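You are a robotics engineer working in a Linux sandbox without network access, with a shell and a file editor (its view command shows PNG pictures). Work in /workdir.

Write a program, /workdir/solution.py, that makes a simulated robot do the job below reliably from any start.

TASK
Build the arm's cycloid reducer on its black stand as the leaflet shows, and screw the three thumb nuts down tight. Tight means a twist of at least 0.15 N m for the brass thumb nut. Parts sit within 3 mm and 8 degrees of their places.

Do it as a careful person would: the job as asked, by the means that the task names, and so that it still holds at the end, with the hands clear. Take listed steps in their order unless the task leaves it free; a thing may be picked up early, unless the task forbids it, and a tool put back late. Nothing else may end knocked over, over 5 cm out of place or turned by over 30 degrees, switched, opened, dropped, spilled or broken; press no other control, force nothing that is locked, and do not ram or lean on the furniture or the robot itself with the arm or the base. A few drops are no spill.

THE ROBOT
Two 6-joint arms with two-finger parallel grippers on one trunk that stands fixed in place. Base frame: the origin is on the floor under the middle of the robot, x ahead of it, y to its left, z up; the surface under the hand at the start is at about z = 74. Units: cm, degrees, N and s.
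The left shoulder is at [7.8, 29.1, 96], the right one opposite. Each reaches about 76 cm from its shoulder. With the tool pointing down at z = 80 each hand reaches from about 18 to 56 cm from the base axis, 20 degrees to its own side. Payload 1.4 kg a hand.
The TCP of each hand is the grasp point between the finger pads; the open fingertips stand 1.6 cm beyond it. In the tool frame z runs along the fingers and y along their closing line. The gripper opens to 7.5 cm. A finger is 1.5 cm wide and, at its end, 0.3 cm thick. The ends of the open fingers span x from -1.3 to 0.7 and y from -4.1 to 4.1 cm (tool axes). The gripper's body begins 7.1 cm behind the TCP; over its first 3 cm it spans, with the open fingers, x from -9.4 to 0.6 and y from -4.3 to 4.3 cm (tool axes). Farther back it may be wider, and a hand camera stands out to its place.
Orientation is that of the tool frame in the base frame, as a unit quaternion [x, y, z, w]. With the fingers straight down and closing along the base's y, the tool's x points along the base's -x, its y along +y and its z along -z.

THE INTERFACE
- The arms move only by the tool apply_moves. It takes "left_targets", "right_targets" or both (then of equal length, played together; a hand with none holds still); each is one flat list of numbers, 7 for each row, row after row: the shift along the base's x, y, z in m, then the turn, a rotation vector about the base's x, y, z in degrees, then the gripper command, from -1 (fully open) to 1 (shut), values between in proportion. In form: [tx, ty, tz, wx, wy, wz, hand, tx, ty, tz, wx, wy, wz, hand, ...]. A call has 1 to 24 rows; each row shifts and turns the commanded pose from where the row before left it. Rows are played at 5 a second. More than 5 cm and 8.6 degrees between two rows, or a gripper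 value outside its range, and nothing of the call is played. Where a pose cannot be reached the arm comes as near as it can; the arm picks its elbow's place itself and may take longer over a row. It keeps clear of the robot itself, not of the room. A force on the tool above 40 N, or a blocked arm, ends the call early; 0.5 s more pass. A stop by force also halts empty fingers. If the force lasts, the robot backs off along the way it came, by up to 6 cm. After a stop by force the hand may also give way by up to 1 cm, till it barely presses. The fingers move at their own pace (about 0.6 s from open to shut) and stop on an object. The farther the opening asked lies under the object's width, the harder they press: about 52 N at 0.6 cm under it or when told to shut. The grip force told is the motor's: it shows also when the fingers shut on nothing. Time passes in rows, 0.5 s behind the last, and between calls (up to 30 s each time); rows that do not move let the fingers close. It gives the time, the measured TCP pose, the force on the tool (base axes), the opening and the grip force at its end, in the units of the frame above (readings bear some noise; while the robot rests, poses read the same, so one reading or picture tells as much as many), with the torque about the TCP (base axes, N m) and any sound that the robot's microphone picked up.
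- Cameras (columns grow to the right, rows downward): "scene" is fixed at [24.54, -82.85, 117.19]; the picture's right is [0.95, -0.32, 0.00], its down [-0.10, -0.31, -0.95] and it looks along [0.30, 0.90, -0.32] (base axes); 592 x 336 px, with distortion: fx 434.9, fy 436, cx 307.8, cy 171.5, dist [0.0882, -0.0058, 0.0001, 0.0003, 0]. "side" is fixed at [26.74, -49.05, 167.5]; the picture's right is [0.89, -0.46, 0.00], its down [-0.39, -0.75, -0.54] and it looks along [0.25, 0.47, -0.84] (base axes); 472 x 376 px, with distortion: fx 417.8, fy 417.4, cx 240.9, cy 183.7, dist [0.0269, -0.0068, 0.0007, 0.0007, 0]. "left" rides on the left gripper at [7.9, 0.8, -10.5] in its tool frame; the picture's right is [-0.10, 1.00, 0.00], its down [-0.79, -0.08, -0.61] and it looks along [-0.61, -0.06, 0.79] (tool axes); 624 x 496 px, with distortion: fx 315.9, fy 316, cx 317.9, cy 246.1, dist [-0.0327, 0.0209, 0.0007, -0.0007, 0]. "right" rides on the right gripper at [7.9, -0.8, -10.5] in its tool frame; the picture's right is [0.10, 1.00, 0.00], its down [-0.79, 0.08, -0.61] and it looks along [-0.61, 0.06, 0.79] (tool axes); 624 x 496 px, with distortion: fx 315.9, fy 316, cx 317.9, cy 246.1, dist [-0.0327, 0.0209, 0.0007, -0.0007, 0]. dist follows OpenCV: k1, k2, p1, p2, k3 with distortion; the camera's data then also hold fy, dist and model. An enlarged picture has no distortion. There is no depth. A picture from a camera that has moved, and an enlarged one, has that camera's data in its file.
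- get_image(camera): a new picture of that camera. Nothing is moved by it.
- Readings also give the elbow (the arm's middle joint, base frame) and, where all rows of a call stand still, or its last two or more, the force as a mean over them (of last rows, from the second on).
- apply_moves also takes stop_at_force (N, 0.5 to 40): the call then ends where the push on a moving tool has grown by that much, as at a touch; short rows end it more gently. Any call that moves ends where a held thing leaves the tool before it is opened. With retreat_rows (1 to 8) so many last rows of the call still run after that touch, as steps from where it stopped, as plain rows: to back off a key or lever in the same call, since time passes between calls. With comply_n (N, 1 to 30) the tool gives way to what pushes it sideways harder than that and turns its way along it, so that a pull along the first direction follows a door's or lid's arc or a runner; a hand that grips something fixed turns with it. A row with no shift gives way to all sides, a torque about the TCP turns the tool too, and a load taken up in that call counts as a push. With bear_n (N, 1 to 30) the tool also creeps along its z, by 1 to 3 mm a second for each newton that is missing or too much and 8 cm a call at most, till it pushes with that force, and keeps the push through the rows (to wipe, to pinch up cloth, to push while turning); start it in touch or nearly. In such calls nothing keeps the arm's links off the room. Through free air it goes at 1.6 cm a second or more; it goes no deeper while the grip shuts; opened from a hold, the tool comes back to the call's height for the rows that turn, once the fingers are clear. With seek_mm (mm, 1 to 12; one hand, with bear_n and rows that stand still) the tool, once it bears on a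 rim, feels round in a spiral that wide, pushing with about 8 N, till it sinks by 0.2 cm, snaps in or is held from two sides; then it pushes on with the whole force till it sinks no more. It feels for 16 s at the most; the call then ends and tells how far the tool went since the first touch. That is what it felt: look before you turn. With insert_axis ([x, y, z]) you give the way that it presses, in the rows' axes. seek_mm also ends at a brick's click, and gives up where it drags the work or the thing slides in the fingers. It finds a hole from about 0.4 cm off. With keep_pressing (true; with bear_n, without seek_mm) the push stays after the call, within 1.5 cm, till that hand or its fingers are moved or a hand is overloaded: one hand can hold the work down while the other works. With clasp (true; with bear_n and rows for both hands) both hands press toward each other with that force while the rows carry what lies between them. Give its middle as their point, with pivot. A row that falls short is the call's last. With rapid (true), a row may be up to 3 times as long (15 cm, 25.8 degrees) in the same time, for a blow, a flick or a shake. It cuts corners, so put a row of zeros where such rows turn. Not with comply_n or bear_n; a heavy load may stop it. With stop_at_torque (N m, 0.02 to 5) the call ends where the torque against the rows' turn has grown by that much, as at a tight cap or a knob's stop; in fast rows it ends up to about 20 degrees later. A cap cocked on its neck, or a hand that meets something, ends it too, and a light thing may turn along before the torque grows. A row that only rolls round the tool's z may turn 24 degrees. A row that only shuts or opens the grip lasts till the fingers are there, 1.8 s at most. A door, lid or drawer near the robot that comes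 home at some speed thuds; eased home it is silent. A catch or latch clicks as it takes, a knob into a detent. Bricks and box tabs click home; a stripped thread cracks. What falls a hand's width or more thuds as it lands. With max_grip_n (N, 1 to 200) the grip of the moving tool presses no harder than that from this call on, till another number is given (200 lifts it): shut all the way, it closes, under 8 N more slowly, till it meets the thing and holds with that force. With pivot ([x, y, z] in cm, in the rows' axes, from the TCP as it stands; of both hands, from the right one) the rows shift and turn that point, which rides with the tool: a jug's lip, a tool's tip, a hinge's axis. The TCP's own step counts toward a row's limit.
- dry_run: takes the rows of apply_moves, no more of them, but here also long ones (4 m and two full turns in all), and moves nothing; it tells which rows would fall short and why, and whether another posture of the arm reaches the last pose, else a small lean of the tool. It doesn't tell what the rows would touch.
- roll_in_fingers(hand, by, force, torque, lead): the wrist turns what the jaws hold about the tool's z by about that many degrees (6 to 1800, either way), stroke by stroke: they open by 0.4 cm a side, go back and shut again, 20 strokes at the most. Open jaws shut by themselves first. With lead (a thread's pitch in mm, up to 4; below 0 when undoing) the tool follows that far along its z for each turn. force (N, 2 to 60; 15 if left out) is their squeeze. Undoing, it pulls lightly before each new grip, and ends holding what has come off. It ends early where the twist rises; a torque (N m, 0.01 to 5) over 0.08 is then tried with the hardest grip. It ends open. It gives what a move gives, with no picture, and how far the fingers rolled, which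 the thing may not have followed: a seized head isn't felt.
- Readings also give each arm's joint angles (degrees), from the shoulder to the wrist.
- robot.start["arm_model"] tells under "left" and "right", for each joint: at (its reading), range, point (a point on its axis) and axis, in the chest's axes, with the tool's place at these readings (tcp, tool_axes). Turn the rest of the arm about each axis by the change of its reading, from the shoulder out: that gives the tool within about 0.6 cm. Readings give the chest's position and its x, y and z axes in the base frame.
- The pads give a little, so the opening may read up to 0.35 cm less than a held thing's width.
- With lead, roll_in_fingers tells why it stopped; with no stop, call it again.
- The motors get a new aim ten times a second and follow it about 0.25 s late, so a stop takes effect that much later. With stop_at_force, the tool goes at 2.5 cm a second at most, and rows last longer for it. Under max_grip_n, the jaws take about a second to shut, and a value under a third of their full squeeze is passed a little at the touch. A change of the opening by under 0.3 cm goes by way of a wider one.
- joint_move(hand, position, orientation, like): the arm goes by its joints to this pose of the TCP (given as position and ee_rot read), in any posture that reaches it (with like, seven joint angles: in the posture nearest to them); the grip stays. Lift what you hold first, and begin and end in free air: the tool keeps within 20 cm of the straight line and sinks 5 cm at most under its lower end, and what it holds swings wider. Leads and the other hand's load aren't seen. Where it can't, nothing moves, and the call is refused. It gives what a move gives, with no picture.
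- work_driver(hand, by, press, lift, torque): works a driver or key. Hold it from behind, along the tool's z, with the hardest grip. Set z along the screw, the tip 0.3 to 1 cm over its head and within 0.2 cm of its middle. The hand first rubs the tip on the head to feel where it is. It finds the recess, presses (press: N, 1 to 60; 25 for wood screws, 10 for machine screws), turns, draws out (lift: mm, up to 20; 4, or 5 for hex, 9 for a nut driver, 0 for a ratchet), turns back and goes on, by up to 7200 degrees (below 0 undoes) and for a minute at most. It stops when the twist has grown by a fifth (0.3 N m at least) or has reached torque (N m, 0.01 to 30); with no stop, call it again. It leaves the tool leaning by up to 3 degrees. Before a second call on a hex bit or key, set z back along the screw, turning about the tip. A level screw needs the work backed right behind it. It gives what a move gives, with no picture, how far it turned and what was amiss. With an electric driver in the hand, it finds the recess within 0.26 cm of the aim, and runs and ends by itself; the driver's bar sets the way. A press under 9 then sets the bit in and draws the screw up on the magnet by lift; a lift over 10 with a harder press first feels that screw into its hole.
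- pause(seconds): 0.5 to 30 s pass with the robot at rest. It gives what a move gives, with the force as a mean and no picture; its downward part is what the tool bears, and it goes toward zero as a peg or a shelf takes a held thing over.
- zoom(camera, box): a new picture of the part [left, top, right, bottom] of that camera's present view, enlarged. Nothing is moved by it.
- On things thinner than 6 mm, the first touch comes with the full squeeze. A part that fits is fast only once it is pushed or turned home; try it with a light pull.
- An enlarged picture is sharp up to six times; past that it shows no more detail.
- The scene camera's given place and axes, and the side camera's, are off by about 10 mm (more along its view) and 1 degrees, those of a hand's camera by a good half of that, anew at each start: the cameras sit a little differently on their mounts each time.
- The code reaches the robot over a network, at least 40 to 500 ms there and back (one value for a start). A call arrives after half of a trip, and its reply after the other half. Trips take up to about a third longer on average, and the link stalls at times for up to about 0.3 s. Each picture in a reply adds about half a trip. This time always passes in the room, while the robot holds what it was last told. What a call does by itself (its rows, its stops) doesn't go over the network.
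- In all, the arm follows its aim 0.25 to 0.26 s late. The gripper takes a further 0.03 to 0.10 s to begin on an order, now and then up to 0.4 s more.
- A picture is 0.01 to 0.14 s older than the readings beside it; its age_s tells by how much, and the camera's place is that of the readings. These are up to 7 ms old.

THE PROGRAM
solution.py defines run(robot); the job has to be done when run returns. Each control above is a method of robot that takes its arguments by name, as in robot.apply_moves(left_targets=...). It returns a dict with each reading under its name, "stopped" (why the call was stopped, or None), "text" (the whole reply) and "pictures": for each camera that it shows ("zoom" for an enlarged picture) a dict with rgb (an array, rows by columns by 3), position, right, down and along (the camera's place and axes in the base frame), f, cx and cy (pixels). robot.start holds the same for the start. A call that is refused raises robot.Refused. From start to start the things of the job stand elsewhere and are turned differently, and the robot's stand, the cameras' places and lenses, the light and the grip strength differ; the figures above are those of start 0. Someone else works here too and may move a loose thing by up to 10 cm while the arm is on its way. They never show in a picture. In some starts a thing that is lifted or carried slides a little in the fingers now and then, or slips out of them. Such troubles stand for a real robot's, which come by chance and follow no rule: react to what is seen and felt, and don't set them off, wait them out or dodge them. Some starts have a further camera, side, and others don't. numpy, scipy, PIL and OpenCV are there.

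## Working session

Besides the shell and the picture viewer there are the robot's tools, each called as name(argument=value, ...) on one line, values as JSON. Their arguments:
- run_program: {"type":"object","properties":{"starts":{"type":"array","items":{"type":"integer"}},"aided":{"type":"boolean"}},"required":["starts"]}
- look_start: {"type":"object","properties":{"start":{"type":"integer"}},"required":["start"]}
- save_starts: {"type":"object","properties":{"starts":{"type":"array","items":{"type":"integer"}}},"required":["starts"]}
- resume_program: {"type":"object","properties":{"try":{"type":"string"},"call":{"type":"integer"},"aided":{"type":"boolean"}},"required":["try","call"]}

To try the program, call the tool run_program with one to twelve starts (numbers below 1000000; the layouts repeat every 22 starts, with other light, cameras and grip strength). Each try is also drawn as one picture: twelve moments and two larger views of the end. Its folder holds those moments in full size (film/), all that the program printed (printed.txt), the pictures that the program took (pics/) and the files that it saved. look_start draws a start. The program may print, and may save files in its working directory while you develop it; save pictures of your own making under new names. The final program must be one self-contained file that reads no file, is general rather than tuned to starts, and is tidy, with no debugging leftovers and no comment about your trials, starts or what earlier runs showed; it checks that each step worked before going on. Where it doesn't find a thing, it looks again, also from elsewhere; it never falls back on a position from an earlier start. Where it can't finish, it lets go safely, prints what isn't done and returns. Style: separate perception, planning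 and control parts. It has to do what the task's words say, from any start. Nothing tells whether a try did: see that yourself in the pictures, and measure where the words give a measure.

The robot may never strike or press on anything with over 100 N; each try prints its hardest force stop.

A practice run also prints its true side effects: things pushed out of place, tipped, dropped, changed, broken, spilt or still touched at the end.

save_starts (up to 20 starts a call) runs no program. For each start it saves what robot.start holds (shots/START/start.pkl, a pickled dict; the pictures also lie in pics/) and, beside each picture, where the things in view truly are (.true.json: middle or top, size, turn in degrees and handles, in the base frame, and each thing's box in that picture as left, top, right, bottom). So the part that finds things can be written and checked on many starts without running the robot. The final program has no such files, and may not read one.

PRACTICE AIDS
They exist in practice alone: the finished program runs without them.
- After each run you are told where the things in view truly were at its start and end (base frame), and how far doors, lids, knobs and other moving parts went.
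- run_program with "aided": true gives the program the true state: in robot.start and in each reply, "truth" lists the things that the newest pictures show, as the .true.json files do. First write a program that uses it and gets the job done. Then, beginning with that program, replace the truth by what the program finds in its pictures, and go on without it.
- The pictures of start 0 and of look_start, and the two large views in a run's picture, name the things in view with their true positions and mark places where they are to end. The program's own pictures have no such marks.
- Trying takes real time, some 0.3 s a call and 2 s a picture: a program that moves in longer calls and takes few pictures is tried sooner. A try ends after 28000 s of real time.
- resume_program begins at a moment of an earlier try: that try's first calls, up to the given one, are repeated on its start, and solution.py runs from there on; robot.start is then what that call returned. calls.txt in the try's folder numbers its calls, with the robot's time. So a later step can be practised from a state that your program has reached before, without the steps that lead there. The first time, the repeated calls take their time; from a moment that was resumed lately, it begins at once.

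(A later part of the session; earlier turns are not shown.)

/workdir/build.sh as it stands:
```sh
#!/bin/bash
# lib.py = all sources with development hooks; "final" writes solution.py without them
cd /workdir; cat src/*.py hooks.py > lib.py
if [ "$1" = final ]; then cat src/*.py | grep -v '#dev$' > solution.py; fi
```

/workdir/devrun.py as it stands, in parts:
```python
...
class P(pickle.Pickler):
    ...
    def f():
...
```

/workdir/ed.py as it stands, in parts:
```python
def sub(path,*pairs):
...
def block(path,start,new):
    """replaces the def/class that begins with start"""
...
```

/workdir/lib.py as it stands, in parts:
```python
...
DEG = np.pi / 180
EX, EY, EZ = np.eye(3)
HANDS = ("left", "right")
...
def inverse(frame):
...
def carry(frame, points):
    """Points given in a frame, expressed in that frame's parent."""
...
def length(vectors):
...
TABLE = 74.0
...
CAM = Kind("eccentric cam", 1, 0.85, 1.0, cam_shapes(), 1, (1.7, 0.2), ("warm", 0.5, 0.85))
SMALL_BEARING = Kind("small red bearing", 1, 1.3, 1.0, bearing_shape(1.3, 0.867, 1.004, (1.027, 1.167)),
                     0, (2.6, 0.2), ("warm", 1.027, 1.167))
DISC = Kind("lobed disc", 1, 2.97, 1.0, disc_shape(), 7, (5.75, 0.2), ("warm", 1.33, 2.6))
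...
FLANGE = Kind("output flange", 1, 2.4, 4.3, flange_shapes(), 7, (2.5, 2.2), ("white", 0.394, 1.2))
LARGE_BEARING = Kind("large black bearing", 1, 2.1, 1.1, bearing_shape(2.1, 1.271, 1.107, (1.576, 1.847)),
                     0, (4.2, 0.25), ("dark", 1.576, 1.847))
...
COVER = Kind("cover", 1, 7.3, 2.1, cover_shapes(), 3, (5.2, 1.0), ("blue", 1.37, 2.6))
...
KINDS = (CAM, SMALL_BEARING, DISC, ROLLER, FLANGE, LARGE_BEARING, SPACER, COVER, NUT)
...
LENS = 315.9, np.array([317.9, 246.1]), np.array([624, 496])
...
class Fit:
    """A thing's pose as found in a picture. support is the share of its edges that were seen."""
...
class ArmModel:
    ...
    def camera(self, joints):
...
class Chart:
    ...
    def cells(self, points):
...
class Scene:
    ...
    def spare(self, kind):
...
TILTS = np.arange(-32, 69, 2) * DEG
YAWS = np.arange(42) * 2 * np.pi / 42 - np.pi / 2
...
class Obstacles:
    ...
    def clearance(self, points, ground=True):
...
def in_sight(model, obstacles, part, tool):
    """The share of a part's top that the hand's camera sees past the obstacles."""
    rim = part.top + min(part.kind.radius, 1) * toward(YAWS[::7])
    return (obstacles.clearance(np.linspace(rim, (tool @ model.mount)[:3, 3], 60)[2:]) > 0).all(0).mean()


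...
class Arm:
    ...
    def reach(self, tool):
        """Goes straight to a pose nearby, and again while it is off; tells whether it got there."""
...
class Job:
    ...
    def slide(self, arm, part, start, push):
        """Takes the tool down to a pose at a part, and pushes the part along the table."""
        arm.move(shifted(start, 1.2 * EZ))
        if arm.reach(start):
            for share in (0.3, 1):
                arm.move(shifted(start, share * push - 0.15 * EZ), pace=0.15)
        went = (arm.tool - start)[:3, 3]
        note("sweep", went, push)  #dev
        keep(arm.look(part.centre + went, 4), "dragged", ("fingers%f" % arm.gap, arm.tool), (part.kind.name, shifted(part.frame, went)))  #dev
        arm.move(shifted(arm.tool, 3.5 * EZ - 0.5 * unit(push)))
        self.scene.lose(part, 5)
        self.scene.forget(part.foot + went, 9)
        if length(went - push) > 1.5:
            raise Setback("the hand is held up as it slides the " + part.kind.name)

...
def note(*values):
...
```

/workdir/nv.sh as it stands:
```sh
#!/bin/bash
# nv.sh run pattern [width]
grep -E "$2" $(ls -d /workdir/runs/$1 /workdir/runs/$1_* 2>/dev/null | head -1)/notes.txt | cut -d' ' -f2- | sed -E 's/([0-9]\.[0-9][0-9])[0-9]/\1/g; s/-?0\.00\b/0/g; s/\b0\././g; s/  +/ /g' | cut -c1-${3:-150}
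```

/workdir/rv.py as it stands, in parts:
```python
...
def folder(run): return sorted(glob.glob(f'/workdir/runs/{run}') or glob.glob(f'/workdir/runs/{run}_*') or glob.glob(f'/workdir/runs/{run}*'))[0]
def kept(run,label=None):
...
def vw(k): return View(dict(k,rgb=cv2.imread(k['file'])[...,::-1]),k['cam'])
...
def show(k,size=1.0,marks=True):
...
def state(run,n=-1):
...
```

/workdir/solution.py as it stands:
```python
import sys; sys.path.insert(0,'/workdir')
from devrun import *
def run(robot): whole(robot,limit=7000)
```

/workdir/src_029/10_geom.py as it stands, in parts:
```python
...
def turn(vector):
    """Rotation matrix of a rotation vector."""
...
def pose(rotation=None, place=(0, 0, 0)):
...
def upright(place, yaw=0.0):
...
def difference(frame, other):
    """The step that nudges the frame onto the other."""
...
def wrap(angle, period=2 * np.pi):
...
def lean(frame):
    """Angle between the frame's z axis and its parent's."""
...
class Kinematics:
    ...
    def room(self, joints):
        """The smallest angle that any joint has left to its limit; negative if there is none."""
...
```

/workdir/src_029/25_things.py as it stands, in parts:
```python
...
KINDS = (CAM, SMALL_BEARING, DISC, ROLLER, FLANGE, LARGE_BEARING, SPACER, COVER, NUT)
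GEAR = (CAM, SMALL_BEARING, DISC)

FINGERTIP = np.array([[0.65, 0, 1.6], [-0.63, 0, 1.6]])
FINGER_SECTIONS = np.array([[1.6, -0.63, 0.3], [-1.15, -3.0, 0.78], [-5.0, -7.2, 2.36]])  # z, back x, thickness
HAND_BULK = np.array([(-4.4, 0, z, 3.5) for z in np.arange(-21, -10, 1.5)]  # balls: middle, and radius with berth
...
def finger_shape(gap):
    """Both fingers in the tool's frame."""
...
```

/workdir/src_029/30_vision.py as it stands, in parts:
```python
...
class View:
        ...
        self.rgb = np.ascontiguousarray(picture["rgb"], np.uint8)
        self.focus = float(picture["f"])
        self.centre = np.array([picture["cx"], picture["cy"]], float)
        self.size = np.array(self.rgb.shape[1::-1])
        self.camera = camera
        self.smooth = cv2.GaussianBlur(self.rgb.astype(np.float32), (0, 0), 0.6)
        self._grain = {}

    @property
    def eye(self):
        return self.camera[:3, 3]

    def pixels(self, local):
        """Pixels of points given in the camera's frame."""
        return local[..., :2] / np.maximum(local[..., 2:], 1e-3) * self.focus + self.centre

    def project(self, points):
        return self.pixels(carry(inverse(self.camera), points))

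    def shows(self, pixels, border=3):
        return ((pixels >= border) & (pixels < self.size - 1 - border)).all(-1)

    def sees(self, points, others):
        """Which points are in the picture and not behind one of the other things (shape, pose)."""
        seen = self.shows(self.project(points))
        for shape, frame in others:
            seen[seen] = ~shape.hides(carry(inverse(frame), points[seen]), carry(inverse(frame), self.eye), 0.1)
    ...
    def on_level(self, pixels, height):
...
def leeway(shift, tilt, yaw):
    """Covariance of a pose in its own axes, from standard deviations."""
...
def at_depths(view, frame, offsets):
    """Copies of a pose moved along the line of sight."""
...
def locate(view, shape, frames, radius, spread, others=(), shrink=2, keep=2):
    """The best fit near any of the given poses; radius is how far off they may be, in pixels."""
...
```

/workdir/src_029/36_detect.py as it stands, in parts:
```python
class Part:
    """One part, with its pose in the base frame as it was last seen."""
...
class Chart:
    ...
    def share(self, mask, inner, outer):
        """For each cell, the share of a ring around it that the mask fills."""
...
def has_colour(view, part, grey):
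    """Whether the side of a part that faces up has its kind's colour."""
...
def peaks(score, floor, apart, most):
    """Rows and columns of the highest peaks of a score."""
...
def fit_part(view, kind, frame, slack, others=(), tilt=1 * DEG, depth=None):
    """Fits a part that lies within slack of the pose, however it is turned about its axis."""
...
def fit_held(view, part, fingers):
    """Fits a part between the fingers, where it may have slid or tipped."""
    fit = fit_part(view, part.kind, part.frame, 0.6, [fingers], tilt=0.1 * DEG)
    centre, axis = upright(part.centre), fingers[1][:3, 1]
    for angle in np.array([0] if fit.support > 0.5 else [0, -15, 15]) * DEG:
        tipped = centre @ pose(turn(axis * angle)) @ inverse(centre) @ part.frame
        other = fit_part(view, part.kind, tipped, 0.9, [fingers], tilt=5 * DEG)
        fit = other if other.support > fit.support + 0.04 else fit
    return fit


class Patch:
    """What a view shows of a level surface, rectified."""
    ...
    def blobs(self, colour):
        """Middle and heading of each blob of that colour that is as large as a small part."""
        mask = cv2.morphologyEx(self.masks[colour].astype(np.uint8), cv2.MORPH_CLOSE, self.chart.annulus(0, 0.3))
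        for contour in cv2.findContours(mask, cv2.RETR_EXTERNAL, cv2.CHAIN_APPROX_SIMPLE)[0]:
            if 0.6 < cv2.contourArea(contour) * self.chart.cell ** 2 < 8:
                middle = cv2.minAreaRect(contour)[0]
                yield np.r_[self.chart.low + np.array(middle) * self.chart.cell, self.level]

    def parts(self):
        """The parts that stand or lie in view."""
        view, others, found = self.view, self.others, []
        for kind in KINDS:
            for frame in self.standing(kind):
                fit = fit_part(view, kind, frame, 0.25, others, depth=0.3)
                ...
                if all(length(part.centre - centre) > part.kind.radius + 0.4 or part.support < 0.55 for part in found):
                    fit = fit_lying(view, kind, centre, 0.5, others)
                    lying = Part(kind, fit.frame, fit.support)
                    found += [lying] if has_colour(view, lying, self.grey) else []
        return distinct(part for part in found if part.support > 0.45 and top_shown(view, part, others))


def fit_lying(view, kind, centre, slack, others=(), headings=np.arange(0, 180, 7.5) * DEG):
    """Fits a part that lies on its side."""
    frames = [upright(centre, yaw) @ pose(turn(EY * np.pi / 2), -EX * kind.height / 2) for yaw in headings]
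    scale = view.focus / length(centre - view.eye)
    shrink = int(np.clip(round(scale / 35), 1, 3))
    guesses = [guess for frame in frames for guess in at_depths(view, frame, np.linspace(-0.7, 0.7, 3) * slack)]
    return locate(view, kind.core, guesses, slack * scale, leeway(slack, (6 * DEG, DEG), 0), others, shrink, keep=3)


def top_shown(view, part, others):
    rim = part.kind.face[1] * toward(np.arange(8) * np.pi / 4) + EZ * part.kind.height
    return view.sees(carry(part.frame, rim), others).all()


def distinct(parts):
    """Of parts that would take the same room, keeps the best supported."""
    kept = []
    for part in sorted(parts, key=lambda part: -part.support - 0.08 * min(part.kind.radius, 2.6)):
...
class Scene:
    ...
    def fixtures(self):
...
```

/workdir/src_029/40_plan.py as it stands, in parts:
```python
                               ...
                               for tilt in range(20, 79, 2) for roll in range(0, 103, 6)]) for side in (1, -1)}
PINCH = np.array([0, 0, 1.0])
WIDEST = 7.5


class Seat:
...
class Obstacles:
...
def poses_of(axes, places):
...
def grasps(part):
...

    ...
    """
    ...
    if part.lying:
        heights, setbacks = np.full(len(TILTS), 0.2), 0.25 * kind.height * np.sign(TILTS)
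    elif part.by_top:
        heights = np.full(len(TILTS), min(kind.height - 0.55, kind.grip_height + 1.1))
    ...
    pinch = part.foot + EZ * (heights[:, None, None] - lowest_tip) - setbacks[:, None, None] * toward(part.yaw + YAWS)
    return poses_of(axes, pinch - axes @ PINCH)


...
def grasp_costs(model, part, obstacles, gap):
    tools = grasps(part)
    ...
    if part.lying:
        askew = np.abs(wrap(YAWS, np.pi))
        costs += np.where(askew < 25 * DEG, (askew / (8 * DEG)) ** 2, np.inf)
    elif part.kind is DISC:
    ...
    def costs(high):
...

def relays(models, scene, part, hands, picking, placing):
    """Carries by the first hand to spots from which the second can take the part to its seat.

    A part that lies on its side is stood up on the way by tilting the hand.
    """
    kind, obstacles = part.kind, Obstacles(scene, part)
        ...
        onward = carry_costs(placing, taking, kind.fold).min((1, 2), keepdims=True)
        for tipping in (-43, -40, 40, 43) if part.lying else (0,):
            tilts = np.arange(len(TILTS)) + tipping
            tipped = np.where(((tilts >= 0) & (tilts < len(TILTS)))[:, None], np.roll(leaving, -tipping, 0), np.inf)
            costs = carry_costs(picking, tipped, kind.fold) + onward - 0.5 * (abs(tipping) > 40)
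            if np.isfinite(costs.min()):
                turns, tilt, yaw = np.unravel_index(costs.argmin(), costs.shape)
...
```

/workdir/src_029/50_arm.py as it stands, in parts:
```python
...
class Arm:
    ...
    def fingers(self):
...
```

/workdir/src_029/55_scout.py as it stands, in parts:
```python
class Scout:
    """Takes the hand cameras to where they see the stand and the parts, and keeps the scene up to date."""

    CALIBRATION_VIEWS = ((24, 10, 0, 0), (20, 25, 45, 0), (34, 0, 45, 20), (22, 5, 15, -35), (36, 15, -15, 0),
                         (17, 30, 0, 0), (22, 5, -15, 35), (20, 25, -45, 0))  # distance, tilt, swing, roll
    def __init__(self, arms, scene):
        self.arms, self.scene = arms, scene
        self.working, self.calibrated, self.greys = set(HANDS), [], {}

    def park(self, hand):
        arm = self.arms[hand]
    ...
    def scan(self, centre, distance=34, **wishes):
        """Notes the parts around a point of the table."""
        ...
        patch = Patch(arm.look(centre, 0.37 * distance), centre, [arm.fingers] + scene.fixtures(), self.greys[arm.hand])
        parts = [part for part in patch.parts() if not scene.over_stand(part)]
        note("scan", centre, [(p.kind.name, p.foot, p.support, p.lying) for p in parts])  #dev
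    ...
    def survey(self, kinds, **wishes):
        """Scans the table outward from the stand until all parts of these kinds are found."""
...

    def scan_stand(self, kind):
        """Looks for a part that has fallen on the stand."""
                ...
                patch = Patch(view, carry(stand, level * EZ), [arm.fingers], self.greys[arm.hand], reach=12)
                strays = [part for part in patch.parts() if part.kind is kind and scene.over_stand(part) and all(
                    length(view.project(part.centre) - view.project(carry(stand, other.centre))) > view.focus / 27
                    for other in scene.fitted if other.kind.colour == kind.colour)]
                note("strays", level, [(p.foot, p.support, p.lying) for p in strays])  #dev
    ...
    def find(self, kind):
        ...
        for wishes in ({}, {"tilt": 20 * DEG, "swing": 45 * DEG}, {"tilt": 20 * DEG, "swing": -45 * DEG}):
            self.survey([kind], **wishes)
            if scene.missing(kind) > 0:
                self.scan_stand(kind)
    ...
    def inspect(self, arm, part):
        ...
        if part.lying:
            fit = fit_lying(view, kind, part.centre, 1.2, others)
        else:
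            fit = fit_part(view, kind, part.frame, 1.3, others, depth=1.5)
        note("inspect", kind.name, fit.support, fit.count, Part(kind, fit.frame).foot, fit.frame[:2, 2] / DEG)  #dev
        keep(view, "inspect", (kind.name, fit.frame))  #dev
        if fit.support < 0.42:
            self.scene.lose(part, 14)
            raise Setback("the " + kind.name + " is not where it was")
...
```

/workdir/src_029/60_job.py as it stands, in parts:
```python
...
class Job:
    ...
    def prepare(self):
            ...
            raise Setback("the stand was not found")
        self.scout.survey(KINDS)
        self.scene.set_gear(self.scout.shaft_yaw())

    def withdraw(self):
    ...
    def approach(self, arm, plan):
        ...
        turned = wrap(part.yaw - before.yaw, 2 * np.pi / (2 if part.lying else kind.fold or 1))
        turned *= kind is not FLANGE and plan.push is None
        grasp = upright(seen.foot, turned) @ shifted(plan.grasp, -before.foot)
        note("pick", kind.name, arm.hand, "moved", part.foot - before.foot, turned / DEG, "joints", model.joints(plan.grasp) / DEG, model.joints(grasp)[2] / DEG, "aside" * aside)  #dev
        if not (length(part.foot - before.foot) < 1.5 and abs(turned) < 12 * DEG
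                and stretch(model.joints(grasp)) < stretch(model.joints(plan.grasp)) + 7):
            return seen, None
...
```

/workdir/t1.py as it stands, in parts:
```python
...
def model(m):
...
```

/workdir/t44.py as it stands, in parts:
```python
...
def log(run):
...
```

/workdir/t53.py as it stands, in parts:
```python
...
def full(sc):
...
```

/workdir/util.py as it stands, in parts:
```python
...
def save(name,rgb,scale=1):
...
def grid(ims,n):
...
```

View /workdir/v/a.png

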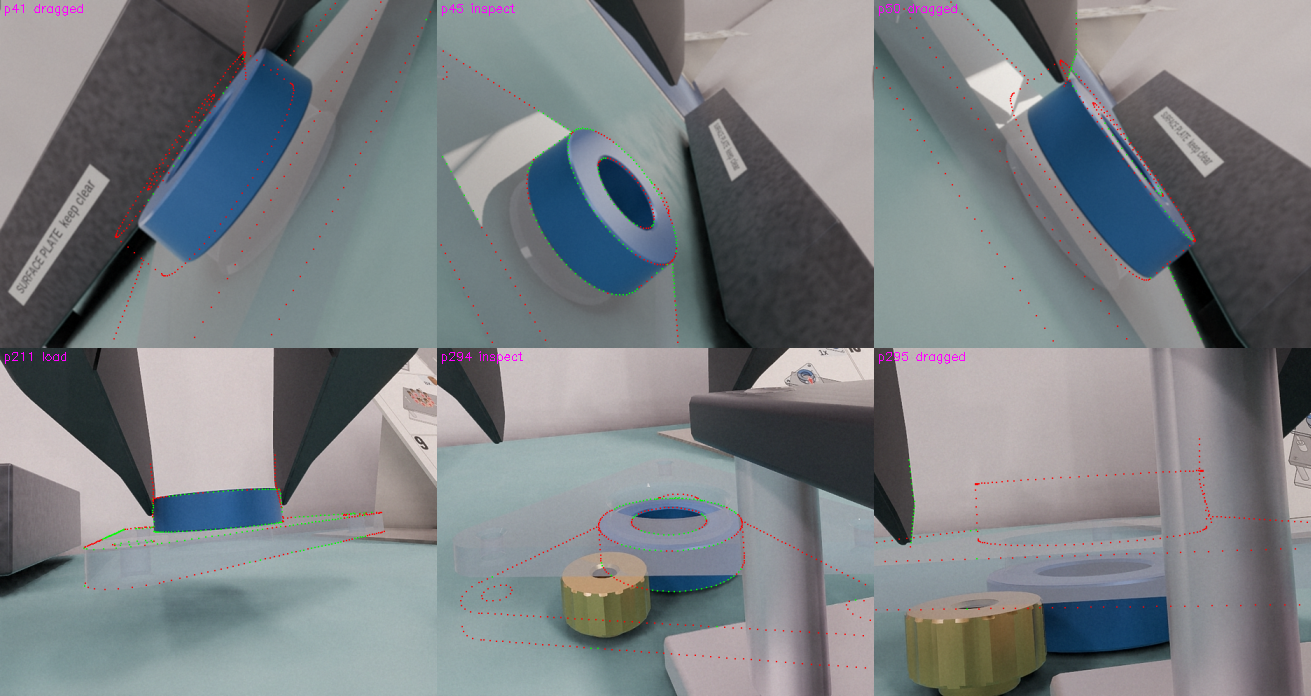

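```bash
cd /workdir && cat > t64.py <<'E'
import glob,sys,re
for d in sorted(sum((glob.glob('/workdir/runs/%s_*'%p) for p in sys.argv[1:]),[])):
    try: L=open(d+'/notes.txt').read().split('\n')
    except: continue
    kind=None;ev=[]
    for i,l in enumerate(L):
        w=l.split(' ',3)
        if len(w)<4: continue
        if w[3].startswith('pick '): kind=w[3][5:].split(' moved')[0]; first=True
        if w[3].startswith('gripped'): tg=int(w[2][1:]); cg=int(w[0][1:])
        if w[3].startswith('load '):
            v=re.findall(r'\(([^)]*)\)',l); s=[float(x) for x in v[0].split()]; r=[float(x) for x in v[1].split()]
            m=sum(x*x for x in s)**.5; a=sum(x*x for x in r)**.5
            if (not first and m>.15) or (first and (abs(s[2])>.35)): ev.append('%s slid%s %s %.2f %.0fdeg'%(w[2],'0' if first else '',kind.split()[-2],m,a))
            first=False
        if 'SETBACK' in l and ('left the tool' in l or 'sit well' in l): ev.append('%s %s %s +%ds +%dc'%(w[2],'DROP' if 'left the' in l else 'BAD',kind.split()[-2],int(w[2][1:])-tg,int(w[0][1:])-cg))
    if ev: print(d.split('/')[-1],'; '.join(ev))
E
python t64.py 017 020 029 | cut -c1-420; ./nv.sh 029_start42 'plan slide|sweep|SETBACK|inspect bronze' 150 | tail -22 | head -12;  ./nv.sh 029_start42 'plan slide|sweep' 150 | head
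```

```text
017_start0 t491 slid0 roller 0.70 6deg
017_start1 t286 slid0 cam 1.10 13deg
017_start16 t566 slid0 roller 1.44 15deg
017_start19 t279 DROP disc +4s +2c; t341 DROP disc +8s +4c; t935 DROP cover +7s +4c
017_start4 t941 slid cover 0.49 3deg
017_start9 t239 slid0 cam 0.77 8deg; t250 slid cam 1.17 10deg; t253 slid cam 0.23 17deg
020_start28 t641 slid0 flange 0.64 0deg; t645 slid flange 0.89 16deg; t645 BAD flange +6s +5c
020_start33 t1475 slid0 nut 0.55 1deg
020_start37 t825 DROP flange +4s +3c
029_start36 t393 DROP disc +6s +3c; t452 DROP disc +2s +1c; t1275 DROP cover +11s +4c
029_start42 t385 slid flange 0.39 5deg
029_start54 t1404 slid flange 0.21 3deg
029_start59 t1542 slid0 nut 0.76 2deg
029_start62 t758 slid flange 0.57 1deg
029_start65 t1577 DROP roller +5s +3c; t1715 slid0 roller 0.59 0deg; t1715 BAD roller +2s +2c
p90 t619 inspect bronze roller .69 0 (53.65 -7.74 73.89) (-0 .18)
p97 t647 inspect bronze roller .73 0 (54.37 -23.22 73.89) (-.03 .50)
p105 t688 inspect bronze roller .71 0 (56.93 -5.16 73.89) (.01 .17)
p113 t730 inspect bronze roller .77 0 (39.42 -3.06 74.22) (-.19 .42)
p120 t776 inspect bronze roller .67 0 (69.22 -14.61 73.85) (.10 .31)
p122 t805 inspect bronze roller .77 0 (31.85 7.32 73.99) (-.01 -.06)
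p129 t840 inspect bronze roller 0 0 (59.37 12.38 74.67) (57.29 0)
p129 t840 SETBACK the bronze roller is not where it was
p132 t888 inspect bronze roller 0 0 (59.36 12.37 74.67) (57.29 0)
p132 t888 SETBACK the bronze roller is not where it was
p135 t935 inspect bronze roller 0 0 (59.34 12.40 74.67) (57.29 0)
p135 t935 SETBACK the bronze roller is not where it was
p37 t170 plan slide bronze roller (58.23 2.78 74) 55.07 9.20 right (2.35 -7.64 0) True
p44 t302 plan slide bronze roller (58.12 2.89 74) 57.05 10.30 left (1.49 9.88 0) True
p47 t384 sweep (1.78 9.53 .11) (1.49 9.88 0)
```

```bash
cd /workdir && ./nv.sh 029_start42 '^c[0-9]+ p(4[6-9]|5[0-2]|12[6-9]|13[0-2]) ' 200 | grep -v -E "glide|line|wiggle|sight|press|sunk|lowered|gear"; python rv.py 029_start42 47,49,50,129,130,131 0.7; python - <<'E'
import cv2
E
```

```text
p46 t347 inspect output flange .69 0 (31.95 5.00 74.13) (-.02 .24)
p46 t347 pick output flange left moved (-.29 -.04 0) 0 joints (-42.90 19.17 41.15 -4.27 -10.27 14.68) 41.57 
p46 t356 gripped 2.38 (2.11 -.04 4.57)
p47 t358 load output flange .65 0 (.16 .01 0) (-.21 .11 -.23)
p47 t358 best turn .14
p47 t384 sweep (1.78 9.53 .11) (1.49 9.88 0)
p49 t385 load output flange .70 0 (.29 -.01 -.25) (.42 4.69 .02)
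p49 t398 set down (31.01 -3.59 74.26) 5.04
p49 t400 checkpoint
p50 t405 scan (58.99 1.29 74) [[bronze roller (53.79 -7.56 74.01) .74 False] [bronze roller (57.04 -4.97 74.02) .74 False]]
p51 t422 scan (57.21 16.19 74) [[bronze roller (59.87 12.25 73.99) .75 True] [bronze roller (57.60 19.08 74.08) .73 False] [small red bearing (49.22 21.19 73.92) .66 False]]
p51 t422 plan bronze roller [[left 83.43 True] [left 83.50 True] [left 84.72 True]] [[left 0] [right .94]]
p51 t422 plan eccentric cam [[left 1.14 False] [right 314.85 False] [None inf False]] [[left 0] [right .26]]
p52 t450 inspect eccentric cam .75 0 (41.51 21.54 73.77) (.37 -.37)
p52 t450 pick eccentric cam left moved (.28 -.60 0) -4.58 joints (-13.03 34.03 21.92 22.58 8.64 -61.93) 20.87 
p52 t453 gripped 1.58 (.03 -.02 1.90)
p126 t820 sank (-.02 .04 -.29)
p126 t823 jiggle 1.50 .13 went (-.01 -.04 -.66) F (3.9 -2 1.3)
p128 t828 fitted bronze roller .73 0 (0 0 -.05) (.07 -.05 -.12) (.06 -.07)
p128 t828 checkpoint
p128 t828 plan bronze roller [[left 83.43 True] [left 83.50 True] [left 84.72 True]] [[left 0] [right .94]]
p129 t840 inspect bronze roller 0 0 (59.37 12.38 74.67) (57.29 0)
p129 t840 SETBACK the bronze roller is not where it was
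p129 t840 checkpoint
p130 t849 scan (58.99 1.29 74) []
p131 t866 scan (57.21 16.19 74) [[bronze roller (59.84 12.22 74.07) .75 True]]
p131 t866 plan bronze roller [[left 84.96 True] [left 84.98 True] [left 86.22 True]] [[left .01] [right .94]]
p132 t888 inspect bronze roller 0 0 (59.36 12.37 74.67) (57.29 0)
p132 t888 SETBACK the bronze roller is not where it was
p132 t888 checkpoint
```

View /workdir/v/a.png

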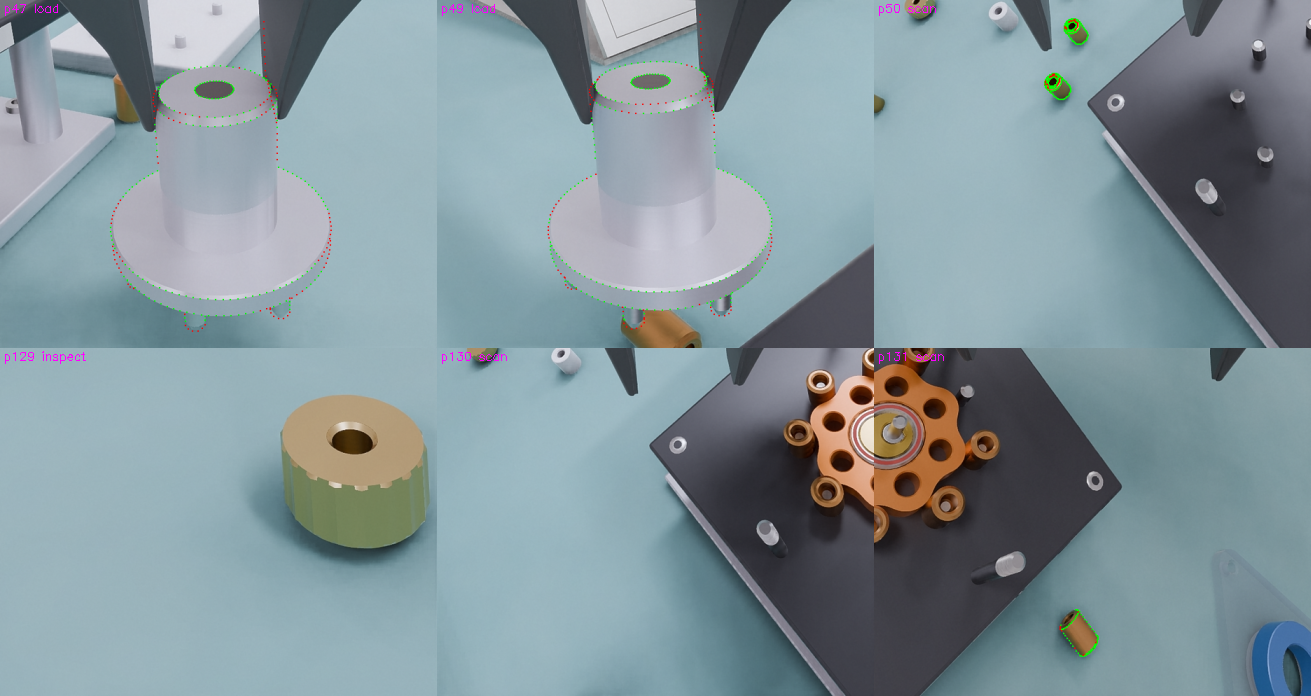

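```bash
cd /workdir && python - <<'E'
from ed import *
sub('60','''        if arm.reach(start):
            for share''','''        arm.reach(start)
        if (arm.tool - start)[2, 3] < 0.6:
            for share''','length(went - push) > 1.5','length(went - push) > 2')
sub('40','''    return (obstacles.clearance(np.linspace(rim, (tool @ model.mount)[:3, 3], 60)[2:]) > 0).all(0).mean()
''','''    camera = tool @ model.mount
    local = carry(inverse(camera), rim)
    framed = (np.abs(local[:, :2]) < (LENS[2] / 2 - 25) / LENS[0] * local[:, 2:]).all(1)
    return (framed & (obstacles.clearance(np.linspace(rim, camera[:3, 3], 60)[2:]) > 0).all(0)).mean()
''')
E
./build.sh; cat > t63.py <<'E'
from rv import *
from t58 import why
import lib
ims=[]
cs=sorted(int(f.split('_')[-1][:-4]) for f in glob.glob(folder('029_start50')+'/state_*.pkl')); print(cs[:4])
job=state('029_start50',cs[0]); sc=job.scene; M={h:a.model for h,a in job.arms.items()}
p=sc.spare(COVER)[0]; print(p.foot,p.yaw/DEG)
for c in (cs[0],cs[2]):
    s=state('029_start50',c).scene
    im=np.dstack([s.bare*120,(s.ground-74).clip(0,4)*60,s.beyond*200]).astype(np.uint8).copy()
    for q in s.loose+[p]: r,cc=s.chart.cells(q.foot); cv2.circle(im,(int(cc),int(r)),int(q.kind.radius/.4),(255,255,255))
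    ims.append(cv2.resize(im[90:320,100:],None,fx=2,fy=2,interpolation=0))
save('a',grid(ims,2))
E
python t63.py
```

```text
[86, 98, 115, 140]
[ 78.11  -16.217  74.   ] 16.997242121704467
```

View /workdir/v/a.png

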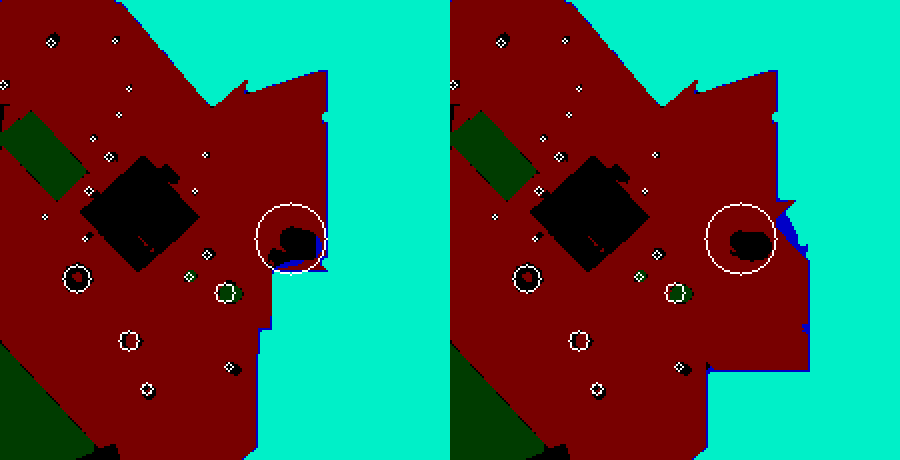

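```bash
cd /workdir && ./nv.sh 020_start37 'SETBACK|scan|strays' 120 | grep -A3 "left the tool" | cut -c1-120; ./nv.sh 017_start19 'SETBACK|scan|strays|inspect' 120 | grep -A2 "left the tool" | cut -c1-130; ./nv.sh 029_start36 'SETBACK|scan|strays|inspect' 120 | grep -A2 "left the tool" | cut -c1-130
```

```text
p133 t825 SETBACK stopped in row 8 (left hand): the held thing left the tool; the commanded pose is now the measured one
p134 t833 scan (61.09 .05 74) [[white spacer (60.53 -10.29 74.12) .65 False] [bronze roller (59.43 -16.67 74.03) .51 Tru
p135 t850 scan (59.67 14.56 74) []
p136 t856 scan (42.8 -5.2 74) [[white spacer (60.21 -10.53 74.02) .69 False]]
p54 t279 SETBACK stopped in row 4 (left hand): the held thing left the tool; the commanded pose is now the measured one
p55 t284 scan (46.4 29.6 74) [[brass thumb nut (60.56 22.01 73.94) .75 False] [bronze roller (46.03 26.20 73.94) .70 Fal
p56 t290 scan (41.6 .4 74) [[bronze roller (37.50 1.55 74.00) .80 False] [bronze roller (30.69 -5.03 74.05) .80 False] [
--
p64 t341 SETBACK stopped in row 11 (left hand): the held thing left the tool; the commanded pose is now the measured one
p65 t346 scan (46.8 30 74) [[lobed disc (45.46 40.66 73.94) .71 False] [brass thumb nut (60.55 21.91 73.97) .75 False] [
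p66 t351 inspect lobed disc .81 603 (45.19 40.96 74) (.27 -.71)
--
p179 t935 SETBACK stopped in row 7 (left hand): the held thing left the tool; the commanded pose is now the measured one
p180 t941 scan (32 15.6 74) []
p181 t945 scan (48 26.8 74) [[brass thumb nut (60.58 22.19 73.95) .73 False]]
p69 t393 SETBACK stopped in row 12 (left hand): the held thing left the tool; the commanded pose is now the measured one
p70 t408 scan (69.40 6.30 74) [[cover (76.91 14.70 74.11) .76 False] [brass thumb nut (69.86 8.46 74.17) .70 False]]
p71 t424 scan (69.37 -6.66 74) []
--
p73 t452 SETBACK stopped in row 4 (right hand): the held thing left the tool; the commanded pose is now the measured one
p74 t459 scan (69.40 6.30 74) [[cover (77.11 14.39 74.08) .77 False] [brass thumb nut (70.02 8.17 74.17) .71 False]]
p75 t476 scan (69.37 -6.66 74) []
--
p211 t1275 SETBACK stopped in row 10 (left hand): the held thing left the tool; the commanded pose is now the measured o
p212 t1291 scan (69.40 6.30 74) []
p213 t1308 scan (69.37 -6.66 74) []
```

```bash
cd /workdir && grep -c . runs/020_start37/notes.txt; python rv.py 020_start37 136,137,138,139,140,141,142,143 0.52 x
```

```text
1479
```

View /workdir/v/a.png

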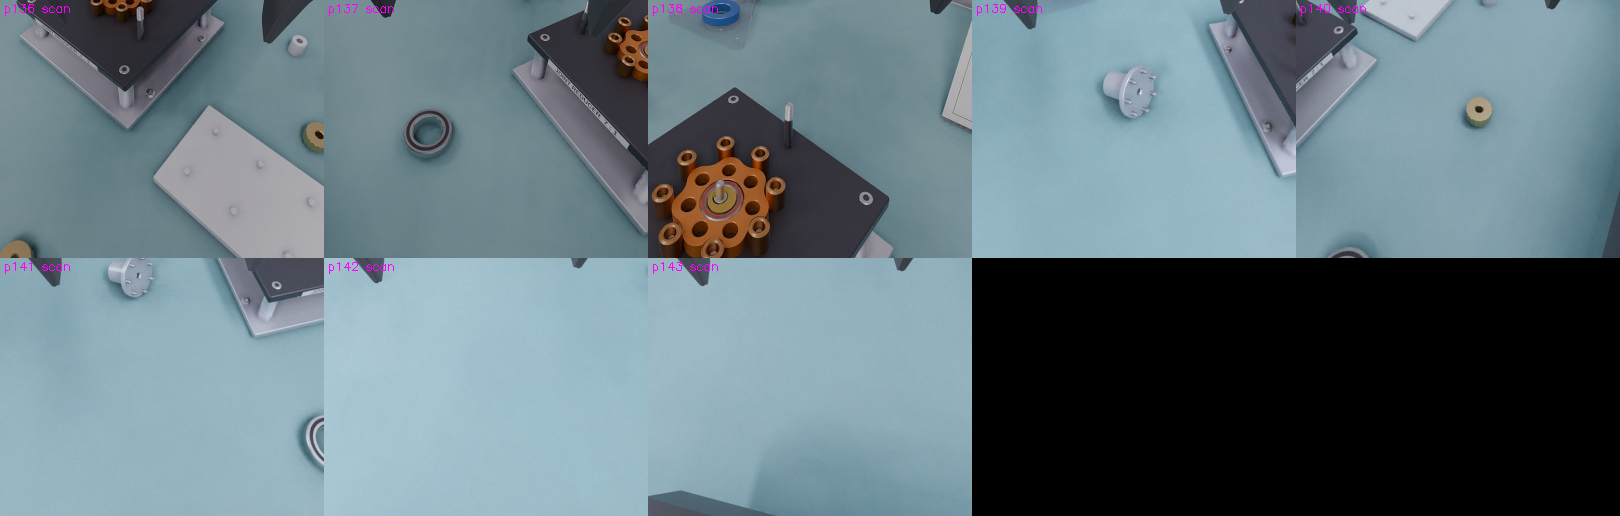

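```bash
cd /workdir && python - <<'E'
from ed import *
sub('25','''GEAR = (CAM, SMALL_BEARING, DISC)
''','''GEAR = (CAM, SMALL_BEARING, DISC)
LEANS = {DISC: (12, 24, 36), LARGE_BEARING: (12, 24, 36), COVER: (12, 24, 36),
         FLANGE: (12, 24, 36, 96, 110)}  # degrees by which the wide parts may lean after a fall
''','''FINGERTIP = np''','''WIDEST = 7.5
PINCH = np.array([0, 0, 1.0])
FINGERTIP = np''')
sub('40','''PINCH = np.array([0, 0, 1.0])
WIDEST = 7.5
''','')
sub('36','''    @property
    def foot(self):
        """The point under its centre at the height of its lowest point."""
        cosine = min(abs(self.frame[2, 2]), 1)
        aslant = self.kind.radius * np.sqrt(1 - cosine ** 2) if cosine < 0.995 else 0
        return self.centre - EZ * (cosine * self.kind.height / 2 + aslant)
''','''    @property
    def aslant(self):
        return lean(self.frame) > 6 * DEG and not self.lying

    @property
    def foot(self):
        """The point under its centre at the height of its lowest point."""
        if self.lying or self.aslant:
            return np.r_[self.centre[:2], carry(self.frame, self.kind.shape.points)[:, 2].min()]
        return self.centre - EZ * self.kind.height / 2
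''','''    centre, axis = upright(part.centre), fingers[1][:3, 1]
    for angle in np.array([0] if fit.support > 0.5 else [0, -15, 15]) * DEG:
        tipped = centre @ pose(turn(axis * angle)) @ inverse(centre) @ part.frame
''','''    pinch = fingers[1] @ upright(PINCH)
    for angle in np.array([0] if fit.support > 0.5 else [0, -15, 15, -30, 30]) * DEG:
        tipped = pinch @ pose(turn(EY * angle)) @ inverse(pinch) @ part.frame
''','fit = fit_lying(view, kind, centre, 0.5, others)','fit = fit_leaning(view, kind, centre, 0.5, others, [90])',
'''"""Middle and heading of each blob''','''"""The middle of each blob''',
'''        return distinct(part for part in found if part.support > 0.45 and top_shown(view, part, others))
''','''        return distinct(part for part in found if part.support > 0.45 and top_shown(view, part, others))

    def parts_with(self, kind):
        """The parts in view, with a closer search for one of this kind that may have fallen."""
        view, found = self.view, self.parts()
        best = max((part for part in found if part.kind is kind), key=lambda part: part.support, default=Fit(None, 0.4))
        if kind not in LEANS or best.support > 0.6:
            return found
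        radius, mask = min(kind.radius, 2.6), self.masks[kind.colour]
        score = self.chart.share(mask, 0, radius) - self.chart.share(mask, 1.4 * radius, 1.8 * radius)
        for cell in peaks(score, 0.1, 2 * radius / self.chart.cell, 3):
            centre = view.on_level(view.project(np.r_[self.chart.places[cell], self.level]), self.level + 1.9)
            fit = fit_leaning(view, kind, centre, 1.5, self.others, LEANS[kind])
            part = Part(kind, fit.frame, fit.support)
            note("fallen", kind.name, score[cell], fit.support, part.foot, lean(part.frame) / DEG, has_colour(view, part, self.grey), top_shown(view, part, self.others))  #dev
            if (fit.support > best.support + 0.12 and abs(part.foot[2] - self.level) < 1.5
                    and has_colour(view, part, self.grey) and top_shown(view, part, self.others)):
                return [other for other in found if other.kind is not kind] + [part]
        return found
''')
block('36','def fit_lying','''
def fit_leaning(view, kind, centre, slack, others, leans):
    """Fits a part whose axis leans, to whichever side, by about one of these angles in degrees."""
    wide = kind in LEANS
    spins = np.arange(5) * 2 * np.pi / 5 / kind.fold if kind is DISC else [0]
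    frames = [upright(centre, yaw) @ pose(turn(EY * angle)) @ upright(-EZ * kind.height / 2, spin)
              for angle in DEG * np.array(leans) for spin in spins
              for yaw in DEG * (np.arange(0, 360, 12 / np.sin(angle)) if wide else np.arange(0, 180, 7.5))]
    scale = view.focus / length(centre - view.eye)
    shrink = int(np.clip(round(scale / 35) + wide, 1, 3))
    guesses = [guess for frame in frames for guess in at_depths(view, frame, np.linspace(-0.7, 0.7, 3) * slack)]
    spread = leeway(slack, (6 * DEG, 6 * DEG if wide else DEG), 5 * DEG * (kind is DISC))
    return locate(view, kind.core, guesses, slack * scale, spread, others, shrink, keep=6 if wide else 3)
''')
sub('40','''        heights, setbacks = np.full(len(TILTS), 0.2), 0.25 * kind.height * np.sign(TILTS)
''','''        heights, setbacks = np.full(len(TILTS), max(kind.width / 2 - 0.65, 0.2)), 0.25 * kind.height * np.sign(TILTS)
''','''    return poses_of(axes, pinch - axes @ PINCH)
''','''    tools = poses_of(axes, pinch - axes @ PINCH)
    return part.frame @ inverse(upright(part.foot, part.yaw)) @ tools if part.aslant else tools
''','''        askew = np.abs(wrap(YAWS, np.pi))
''','''        askew = np.abs(wrap(YAWS - np.pi * (TILTS[:, None] > 0), 2 * np.pi if part.kind is FLANGE else np.pi))
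        costs[TILTS == 0] = np.inf
''','''    A part that lies on its side is stood up on the way by tilting the hand.
''','''    A part that lies on its side is stood up on the way by tilting the hand, or else laid down where that is easier.
''','''        for tipping in (-43, -40, 40, 43) if part.lying else (0,):
''','''        for tipping, toll in tippings(part):
''',''' + onward - 0.5 * (abs(tipping) > 40)
''',''' + onward + toll
''','''def relays(''','''def tippings(part):
    """By how many steps the hand may tilt with a part, and a toll for the lean that the part is left with."""
    if not part.lying:
        return [(0, 0)]
    counts = (42, 45, 48) if part.kind is FLANGE else (40, 43)
    return [(0, 12)] + [(side * count, (counts[-1] - count) / 4) for count in counts for side in (1, -1)]


def relays(''')
sub('55','''set(HANDS), [], {}
''','''set(HANDS), [], {}
        self.sought = None  # the kind that is being searched for
''','''        parts = [part for part in patch.parts() if not''','''        parts = [part for part in patch.parts_with(self.sought) if not''',
'''for part in patch.parts() if part.kind is kind''','''for part in patch.parts_with(kind) if part.kind is kind''',
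'''if other.kind.colour == kind.colour)]''','''if other.kind.colour == kind.colour and kind not in LEANS)]''',
'''            self.survey([kind], **wishes)
''','''            self.sought = kind
            self.survey([kind], **wishes)
            self.sought = None
''','''    def scan_stand(self, kind):''','''    def scan_outskirts(self):
        """Looks round the parts at the edge of what is known, where the hand will need room."""
        scene = self.scene
        for part in list(scene.loose):
            near = length(scene.chart.places - part.foot[:2]) < part.kind.radius + 6
            if (scene.beyond & ~scene.seen)[near].mean() > 0.1:
                self.scan(np.r_[part.foot[:2], TABLE])

    def scan_stand(self, kind):''','''            fit = fit_lying(view, kind, part.centre, 1.2, others)
        else:
            fit = fit_part(view, kind, part.frame, 1.3, others, depth=1.5)
''','''            fit = fit_leaning(view, kind, part.centre, 1.2, others, [lean(part.frame) / DEG])
        else:
            fit = fit_part(view, kind, part.frame, 1.3, others, (5 if part.aslant else 1) * DEG, depth=1.5)
        if kind in LEANS and fit.support < 0.55:
            other = fit_leaning(view, kind, part.centre, 1.5, others, LEANS[kind])
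            fit = other if other.support > max(fit.support, 0.4) + 0.12 else fit
''','''        if fit.support < 0.42:
            self.scene.lose''','''        if fit.support < (0.35 if kind is COVER else 0.42):
            self.scene.lose''')
sub('60','''        self.scout.survey(KINDS)
        self.scene.set_gear''','''        self.scout.survey(KINDS)
        self.scout.scan_outskirts()
        self.scene.set_gear''','''        turned *= kind is not FLANGE and plan.push is None
''','''        turned *= (kind is not FLANGE or part.lying) and plan.push is None and not part.aslant
        tipped = part.aslant and length(difference(before.frame, part.frame)[3:]) > 5 * DEG
''','''abs(turned) < 12 * DEG
''','''abs(turned) < 12 * DEG and not tipped
''')
E
sed -i 's/^class Scout:/class Scout:/; s/^    CALIBRATION_VIEWS = /    sought = None  #dev\n&/' src/55_scout.py; ./build.sh; python chk.py
cat > t65.py <<'E'
from rv import *
from t44 import log
import time
run,kind=sys.argv[1],[k for k in KINDS if sys.argv[2] in k.name][0]; job=state(run); sc=job.scene; L=log(run)
zs=[l for l in L if l[0]=='zoom']; ims=[]
for k in kept(run,'scan'):
    if not int(sys.argv[3])<=k['n']<=int(sys.argv[4]): continue
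    hand=zs[k['n']-1][1]['camera']; m=job.arms[hand].model; v=vw(k); t=time.time()
    P=Patch(v,k['items'][0][1][:3,3],[(finger_shape(zs[k['n']-1][2].get(hand+'_finger_gap',7.5)),v.camera@inverse(m.mount))]+sc.fixtures(),job.scout.greys[hand])
    ps=[p for p in P.parts_with(kind) if p.kind is kind]; print('p',k['n'],[(p.foot.round(1),round(p.support,2),round(lean(p.frame)/DEG)) for p in ps],'%.1fs'%(time.time()-t))
    if ps: k['items']=[(p.kind.name,p.frame) for p in ps]; ims.append(show(k,1))
if ims: save('a',grid(ims[:2],2))
E
python t65.py 020_start37 flange 134 146
```

```text
unused def __lt__
unused attr index
2399 lines; long: 9
fallen output flange 0.648 0.217 (74.676 -3.055 73.152) 36.699 True False
fallen output flange 0.397 0.000 (48.055 -0.608 74.324) 12.000 True False
fallen output flange 0.255 0.235 (59.373 -11.724 74.445) 111.146 False True
p 134 [] 3.0s
p 135 [] 1.3s
fallen output flange 0.590 0.359 (42.914 9.899 72.964) 108.254 True True
fallen output flange 0.575 0.324 (45.921 -16.431 74.363) 117.992 True True
fallen output flange 0.539 0.266 (41.395 -9.506 73.186) 103.780 True True
p 136 [] 3.5s
fallen output flange 0.683 0.624 (42.664 12.565 74.171) 118.248 True True
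p 137 [(array([42.7, 12.6, 74.2]), np.float64(0.62), 118)] 1.5s
fallen output flange 0.561 0.316 (73.676 -0.769 75.289) 95.837 True False
fallen output flange 0.395 0.357 (73.23 -1.658 76.383) 96.112 True False
fallen output flange 0.185 0.531 (57.698 0.308 72.17) 37.115 False False
p 138 [] 3.6s
fallen output flange 0.862 0.675 (50.824 25.844 73.902) 111.125 True True
p 139 [(array([50.8, 25.8, 73.9]), np.float64(0.68), 111)] 1.4s
fallen output flange 0.771 0.212 (42.284 -8.609 73.151) 110.439 True True
fallen output flange 0.708 0.461 (41.784 0.24 75.753) 122.363 True True
fallen output flange 0.470 0.354 (42.171 4.463 75.083) 120.557 True True
p 140 [] 3.9s
fallen output flange 0.905 0.643 (50.815 25.981 73.864) 110.888 True True
p 141 [(array([50.8, 26. , 73.9]), np.float64(0.64), 111)] 1.6s
p 142 [] 0.6s
p 143 [] 0.6s
fallen output flange 0.598 0.000 (11.922 -5.19 74.321) 12.000 True False
fallen output flange 0.524 0.000 (10.53 3.932 74.395) 12.000 True False
fallen output flange 0.372 0.415 (15.725 -1.853 73.241) 88.290 True False
p 144 [] 2.7s
fallen output flange 0.854 0.209 (46.509 -9.342 73.984) 108.392 True False
fallen output flange 0.647 0.575 (72.619 -2.54 73.575) 38.908 True False
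fallen output flange 0.438 0.621 (71.925 -4.286 74.277) 38.948 True False
p 145 [] 3.7s
fallen output flange 0.576 0.278 (46.117 -19.738 73.252) 119.706 True True
fallen output flange 0.575 0.200 (41.63 -22.221 73.268) 97.692 True True
fallen output flange 0.377 0.243 (44.52 -22.094 73.191) 100.958 True True
p 146 [] 3.5s
```

```bash
cd /workdir && python - <<'E'
from ed import *
sub('36','''    return locate(view, kind.core, guesses, slack * scale, spread, others, shrink, keep=6 if wide else 3)
''','''    fit = locate(view, kind.core, guesses, slack * scale, spread, others, shrink, keep=6 if wide else 3)
    if wide:  # among so many poses, one that is mostly hidden fits anything
        fit.support *= min(view.sees(carry(fit.frame, kind.core.points), others).mean() + 0.15, 1)
    return fit
''')
E
./build.sh; python t65.py 020_start37 flange 134 175 | grep -E "^p.*array|fallen output flange [0-9.]+ 0\.[4-9]"; python t65.py 029_start36 cover 212 240 | grep -E "^p.*array|fallen cover [0-9.]+ 0\.[4-9]";  python t65.py 029_start36 disc 212 230 | grep -E "^p.*array|disc [0-9.]+ 0\.[4-9]"; python t65.py 029_start36 black 212 230 | grep -E "^p.*array|bearing [0-9.]+ 0\.[4-9]"
```

```text
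fallen output flange 0.683 0.433 (42.664 12.565 74.171) 118.248 True True
fallen output flange 0.430 0.434 (42.748 1.288 74.21) 118.303 False True
fallen output flange 0.410 0.439 (42.822 8.123 73.947) 118.394 True True
fallen output flange 0.862 0.675 (50.824 25.844 73.902) 111.125 True True
p 139 [(array([50.8, 25.8, 73.9]), np.float64(0.68), 111)] 1.5s
fallen output flange 0.905 0.643 (50.815 25.981 73.864) 110.888 True True
p 141 [(array([50.8, 26. , 73.9]), np.float64(0.64), 111)] 1.6s
fallen output flange 0.647 0.575 (72.619 -2.54 73.575) 38.908 True False
fallen output flange 0.438 0.524 (71.925 -4.286 74.277) 38.948 True False
fallen output flange 0.883 0.478 (72.833 -20.666 74.309) 38.244 True False
fallen output flange 0.643 0.467 (72.471 -26.242 75.097) 38.358 True False
fallen output flange 0.537 0.402 (42.135 -8.416 73.839) 113.777 True True
fallen output flange 0.397 0.564 (76.983 50.824 73.436) 40.054 False True
fallen output flange 0.510 0.458 (56.629 13.521 73.017) 111.610 True True
fallen output flange 0.249 0.444 (50.338 12.961 71.757) 111.589 False False
fallen output flange 0.466 0.401 (77.205 44.863 74.335) 35.636 False False
fallen output flange 0.550 0.439 (45.338 -14.096 75.916) 109.289 True True
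fallen output flange 0.540 0.445 (46.538 -10.74 72.033) 106.761 True True
fallen output flange 0.264 0.420 (78.525 1.032 72.136) 97.778 True False
fallen output flange 0.761 0.709 (50.812 26.149 74.16) 109.965 True True
p 171 [(array([50.8, 26.1, 74.2]), np.float64(0.71), 110)] 1.5s
fallen output flange 0.613 0.402 (77 -29.169 75.395) 112.538 True False
fallen output flange 0.573 0.441 (45.947 -21.493 74.432) 105.242 True True
fallen cover 0.843 0.429 (72.086 6.196 73.211) 0.863 True True
fallen lobed disc 0.110 0.414 (84.235 -40.001 74.272) 36.612 False True
fallen large black bearing 0.665 0.426 (85.081 -40.854 74.51) 33.959 True True
fallen large black bearing 0.585 0.485 (89.277 -28.201 72.398) 36.763 True True
fallen large black bearing 0.170 0.419 (82.99 -38.529 73.785) 26.269 False True
```

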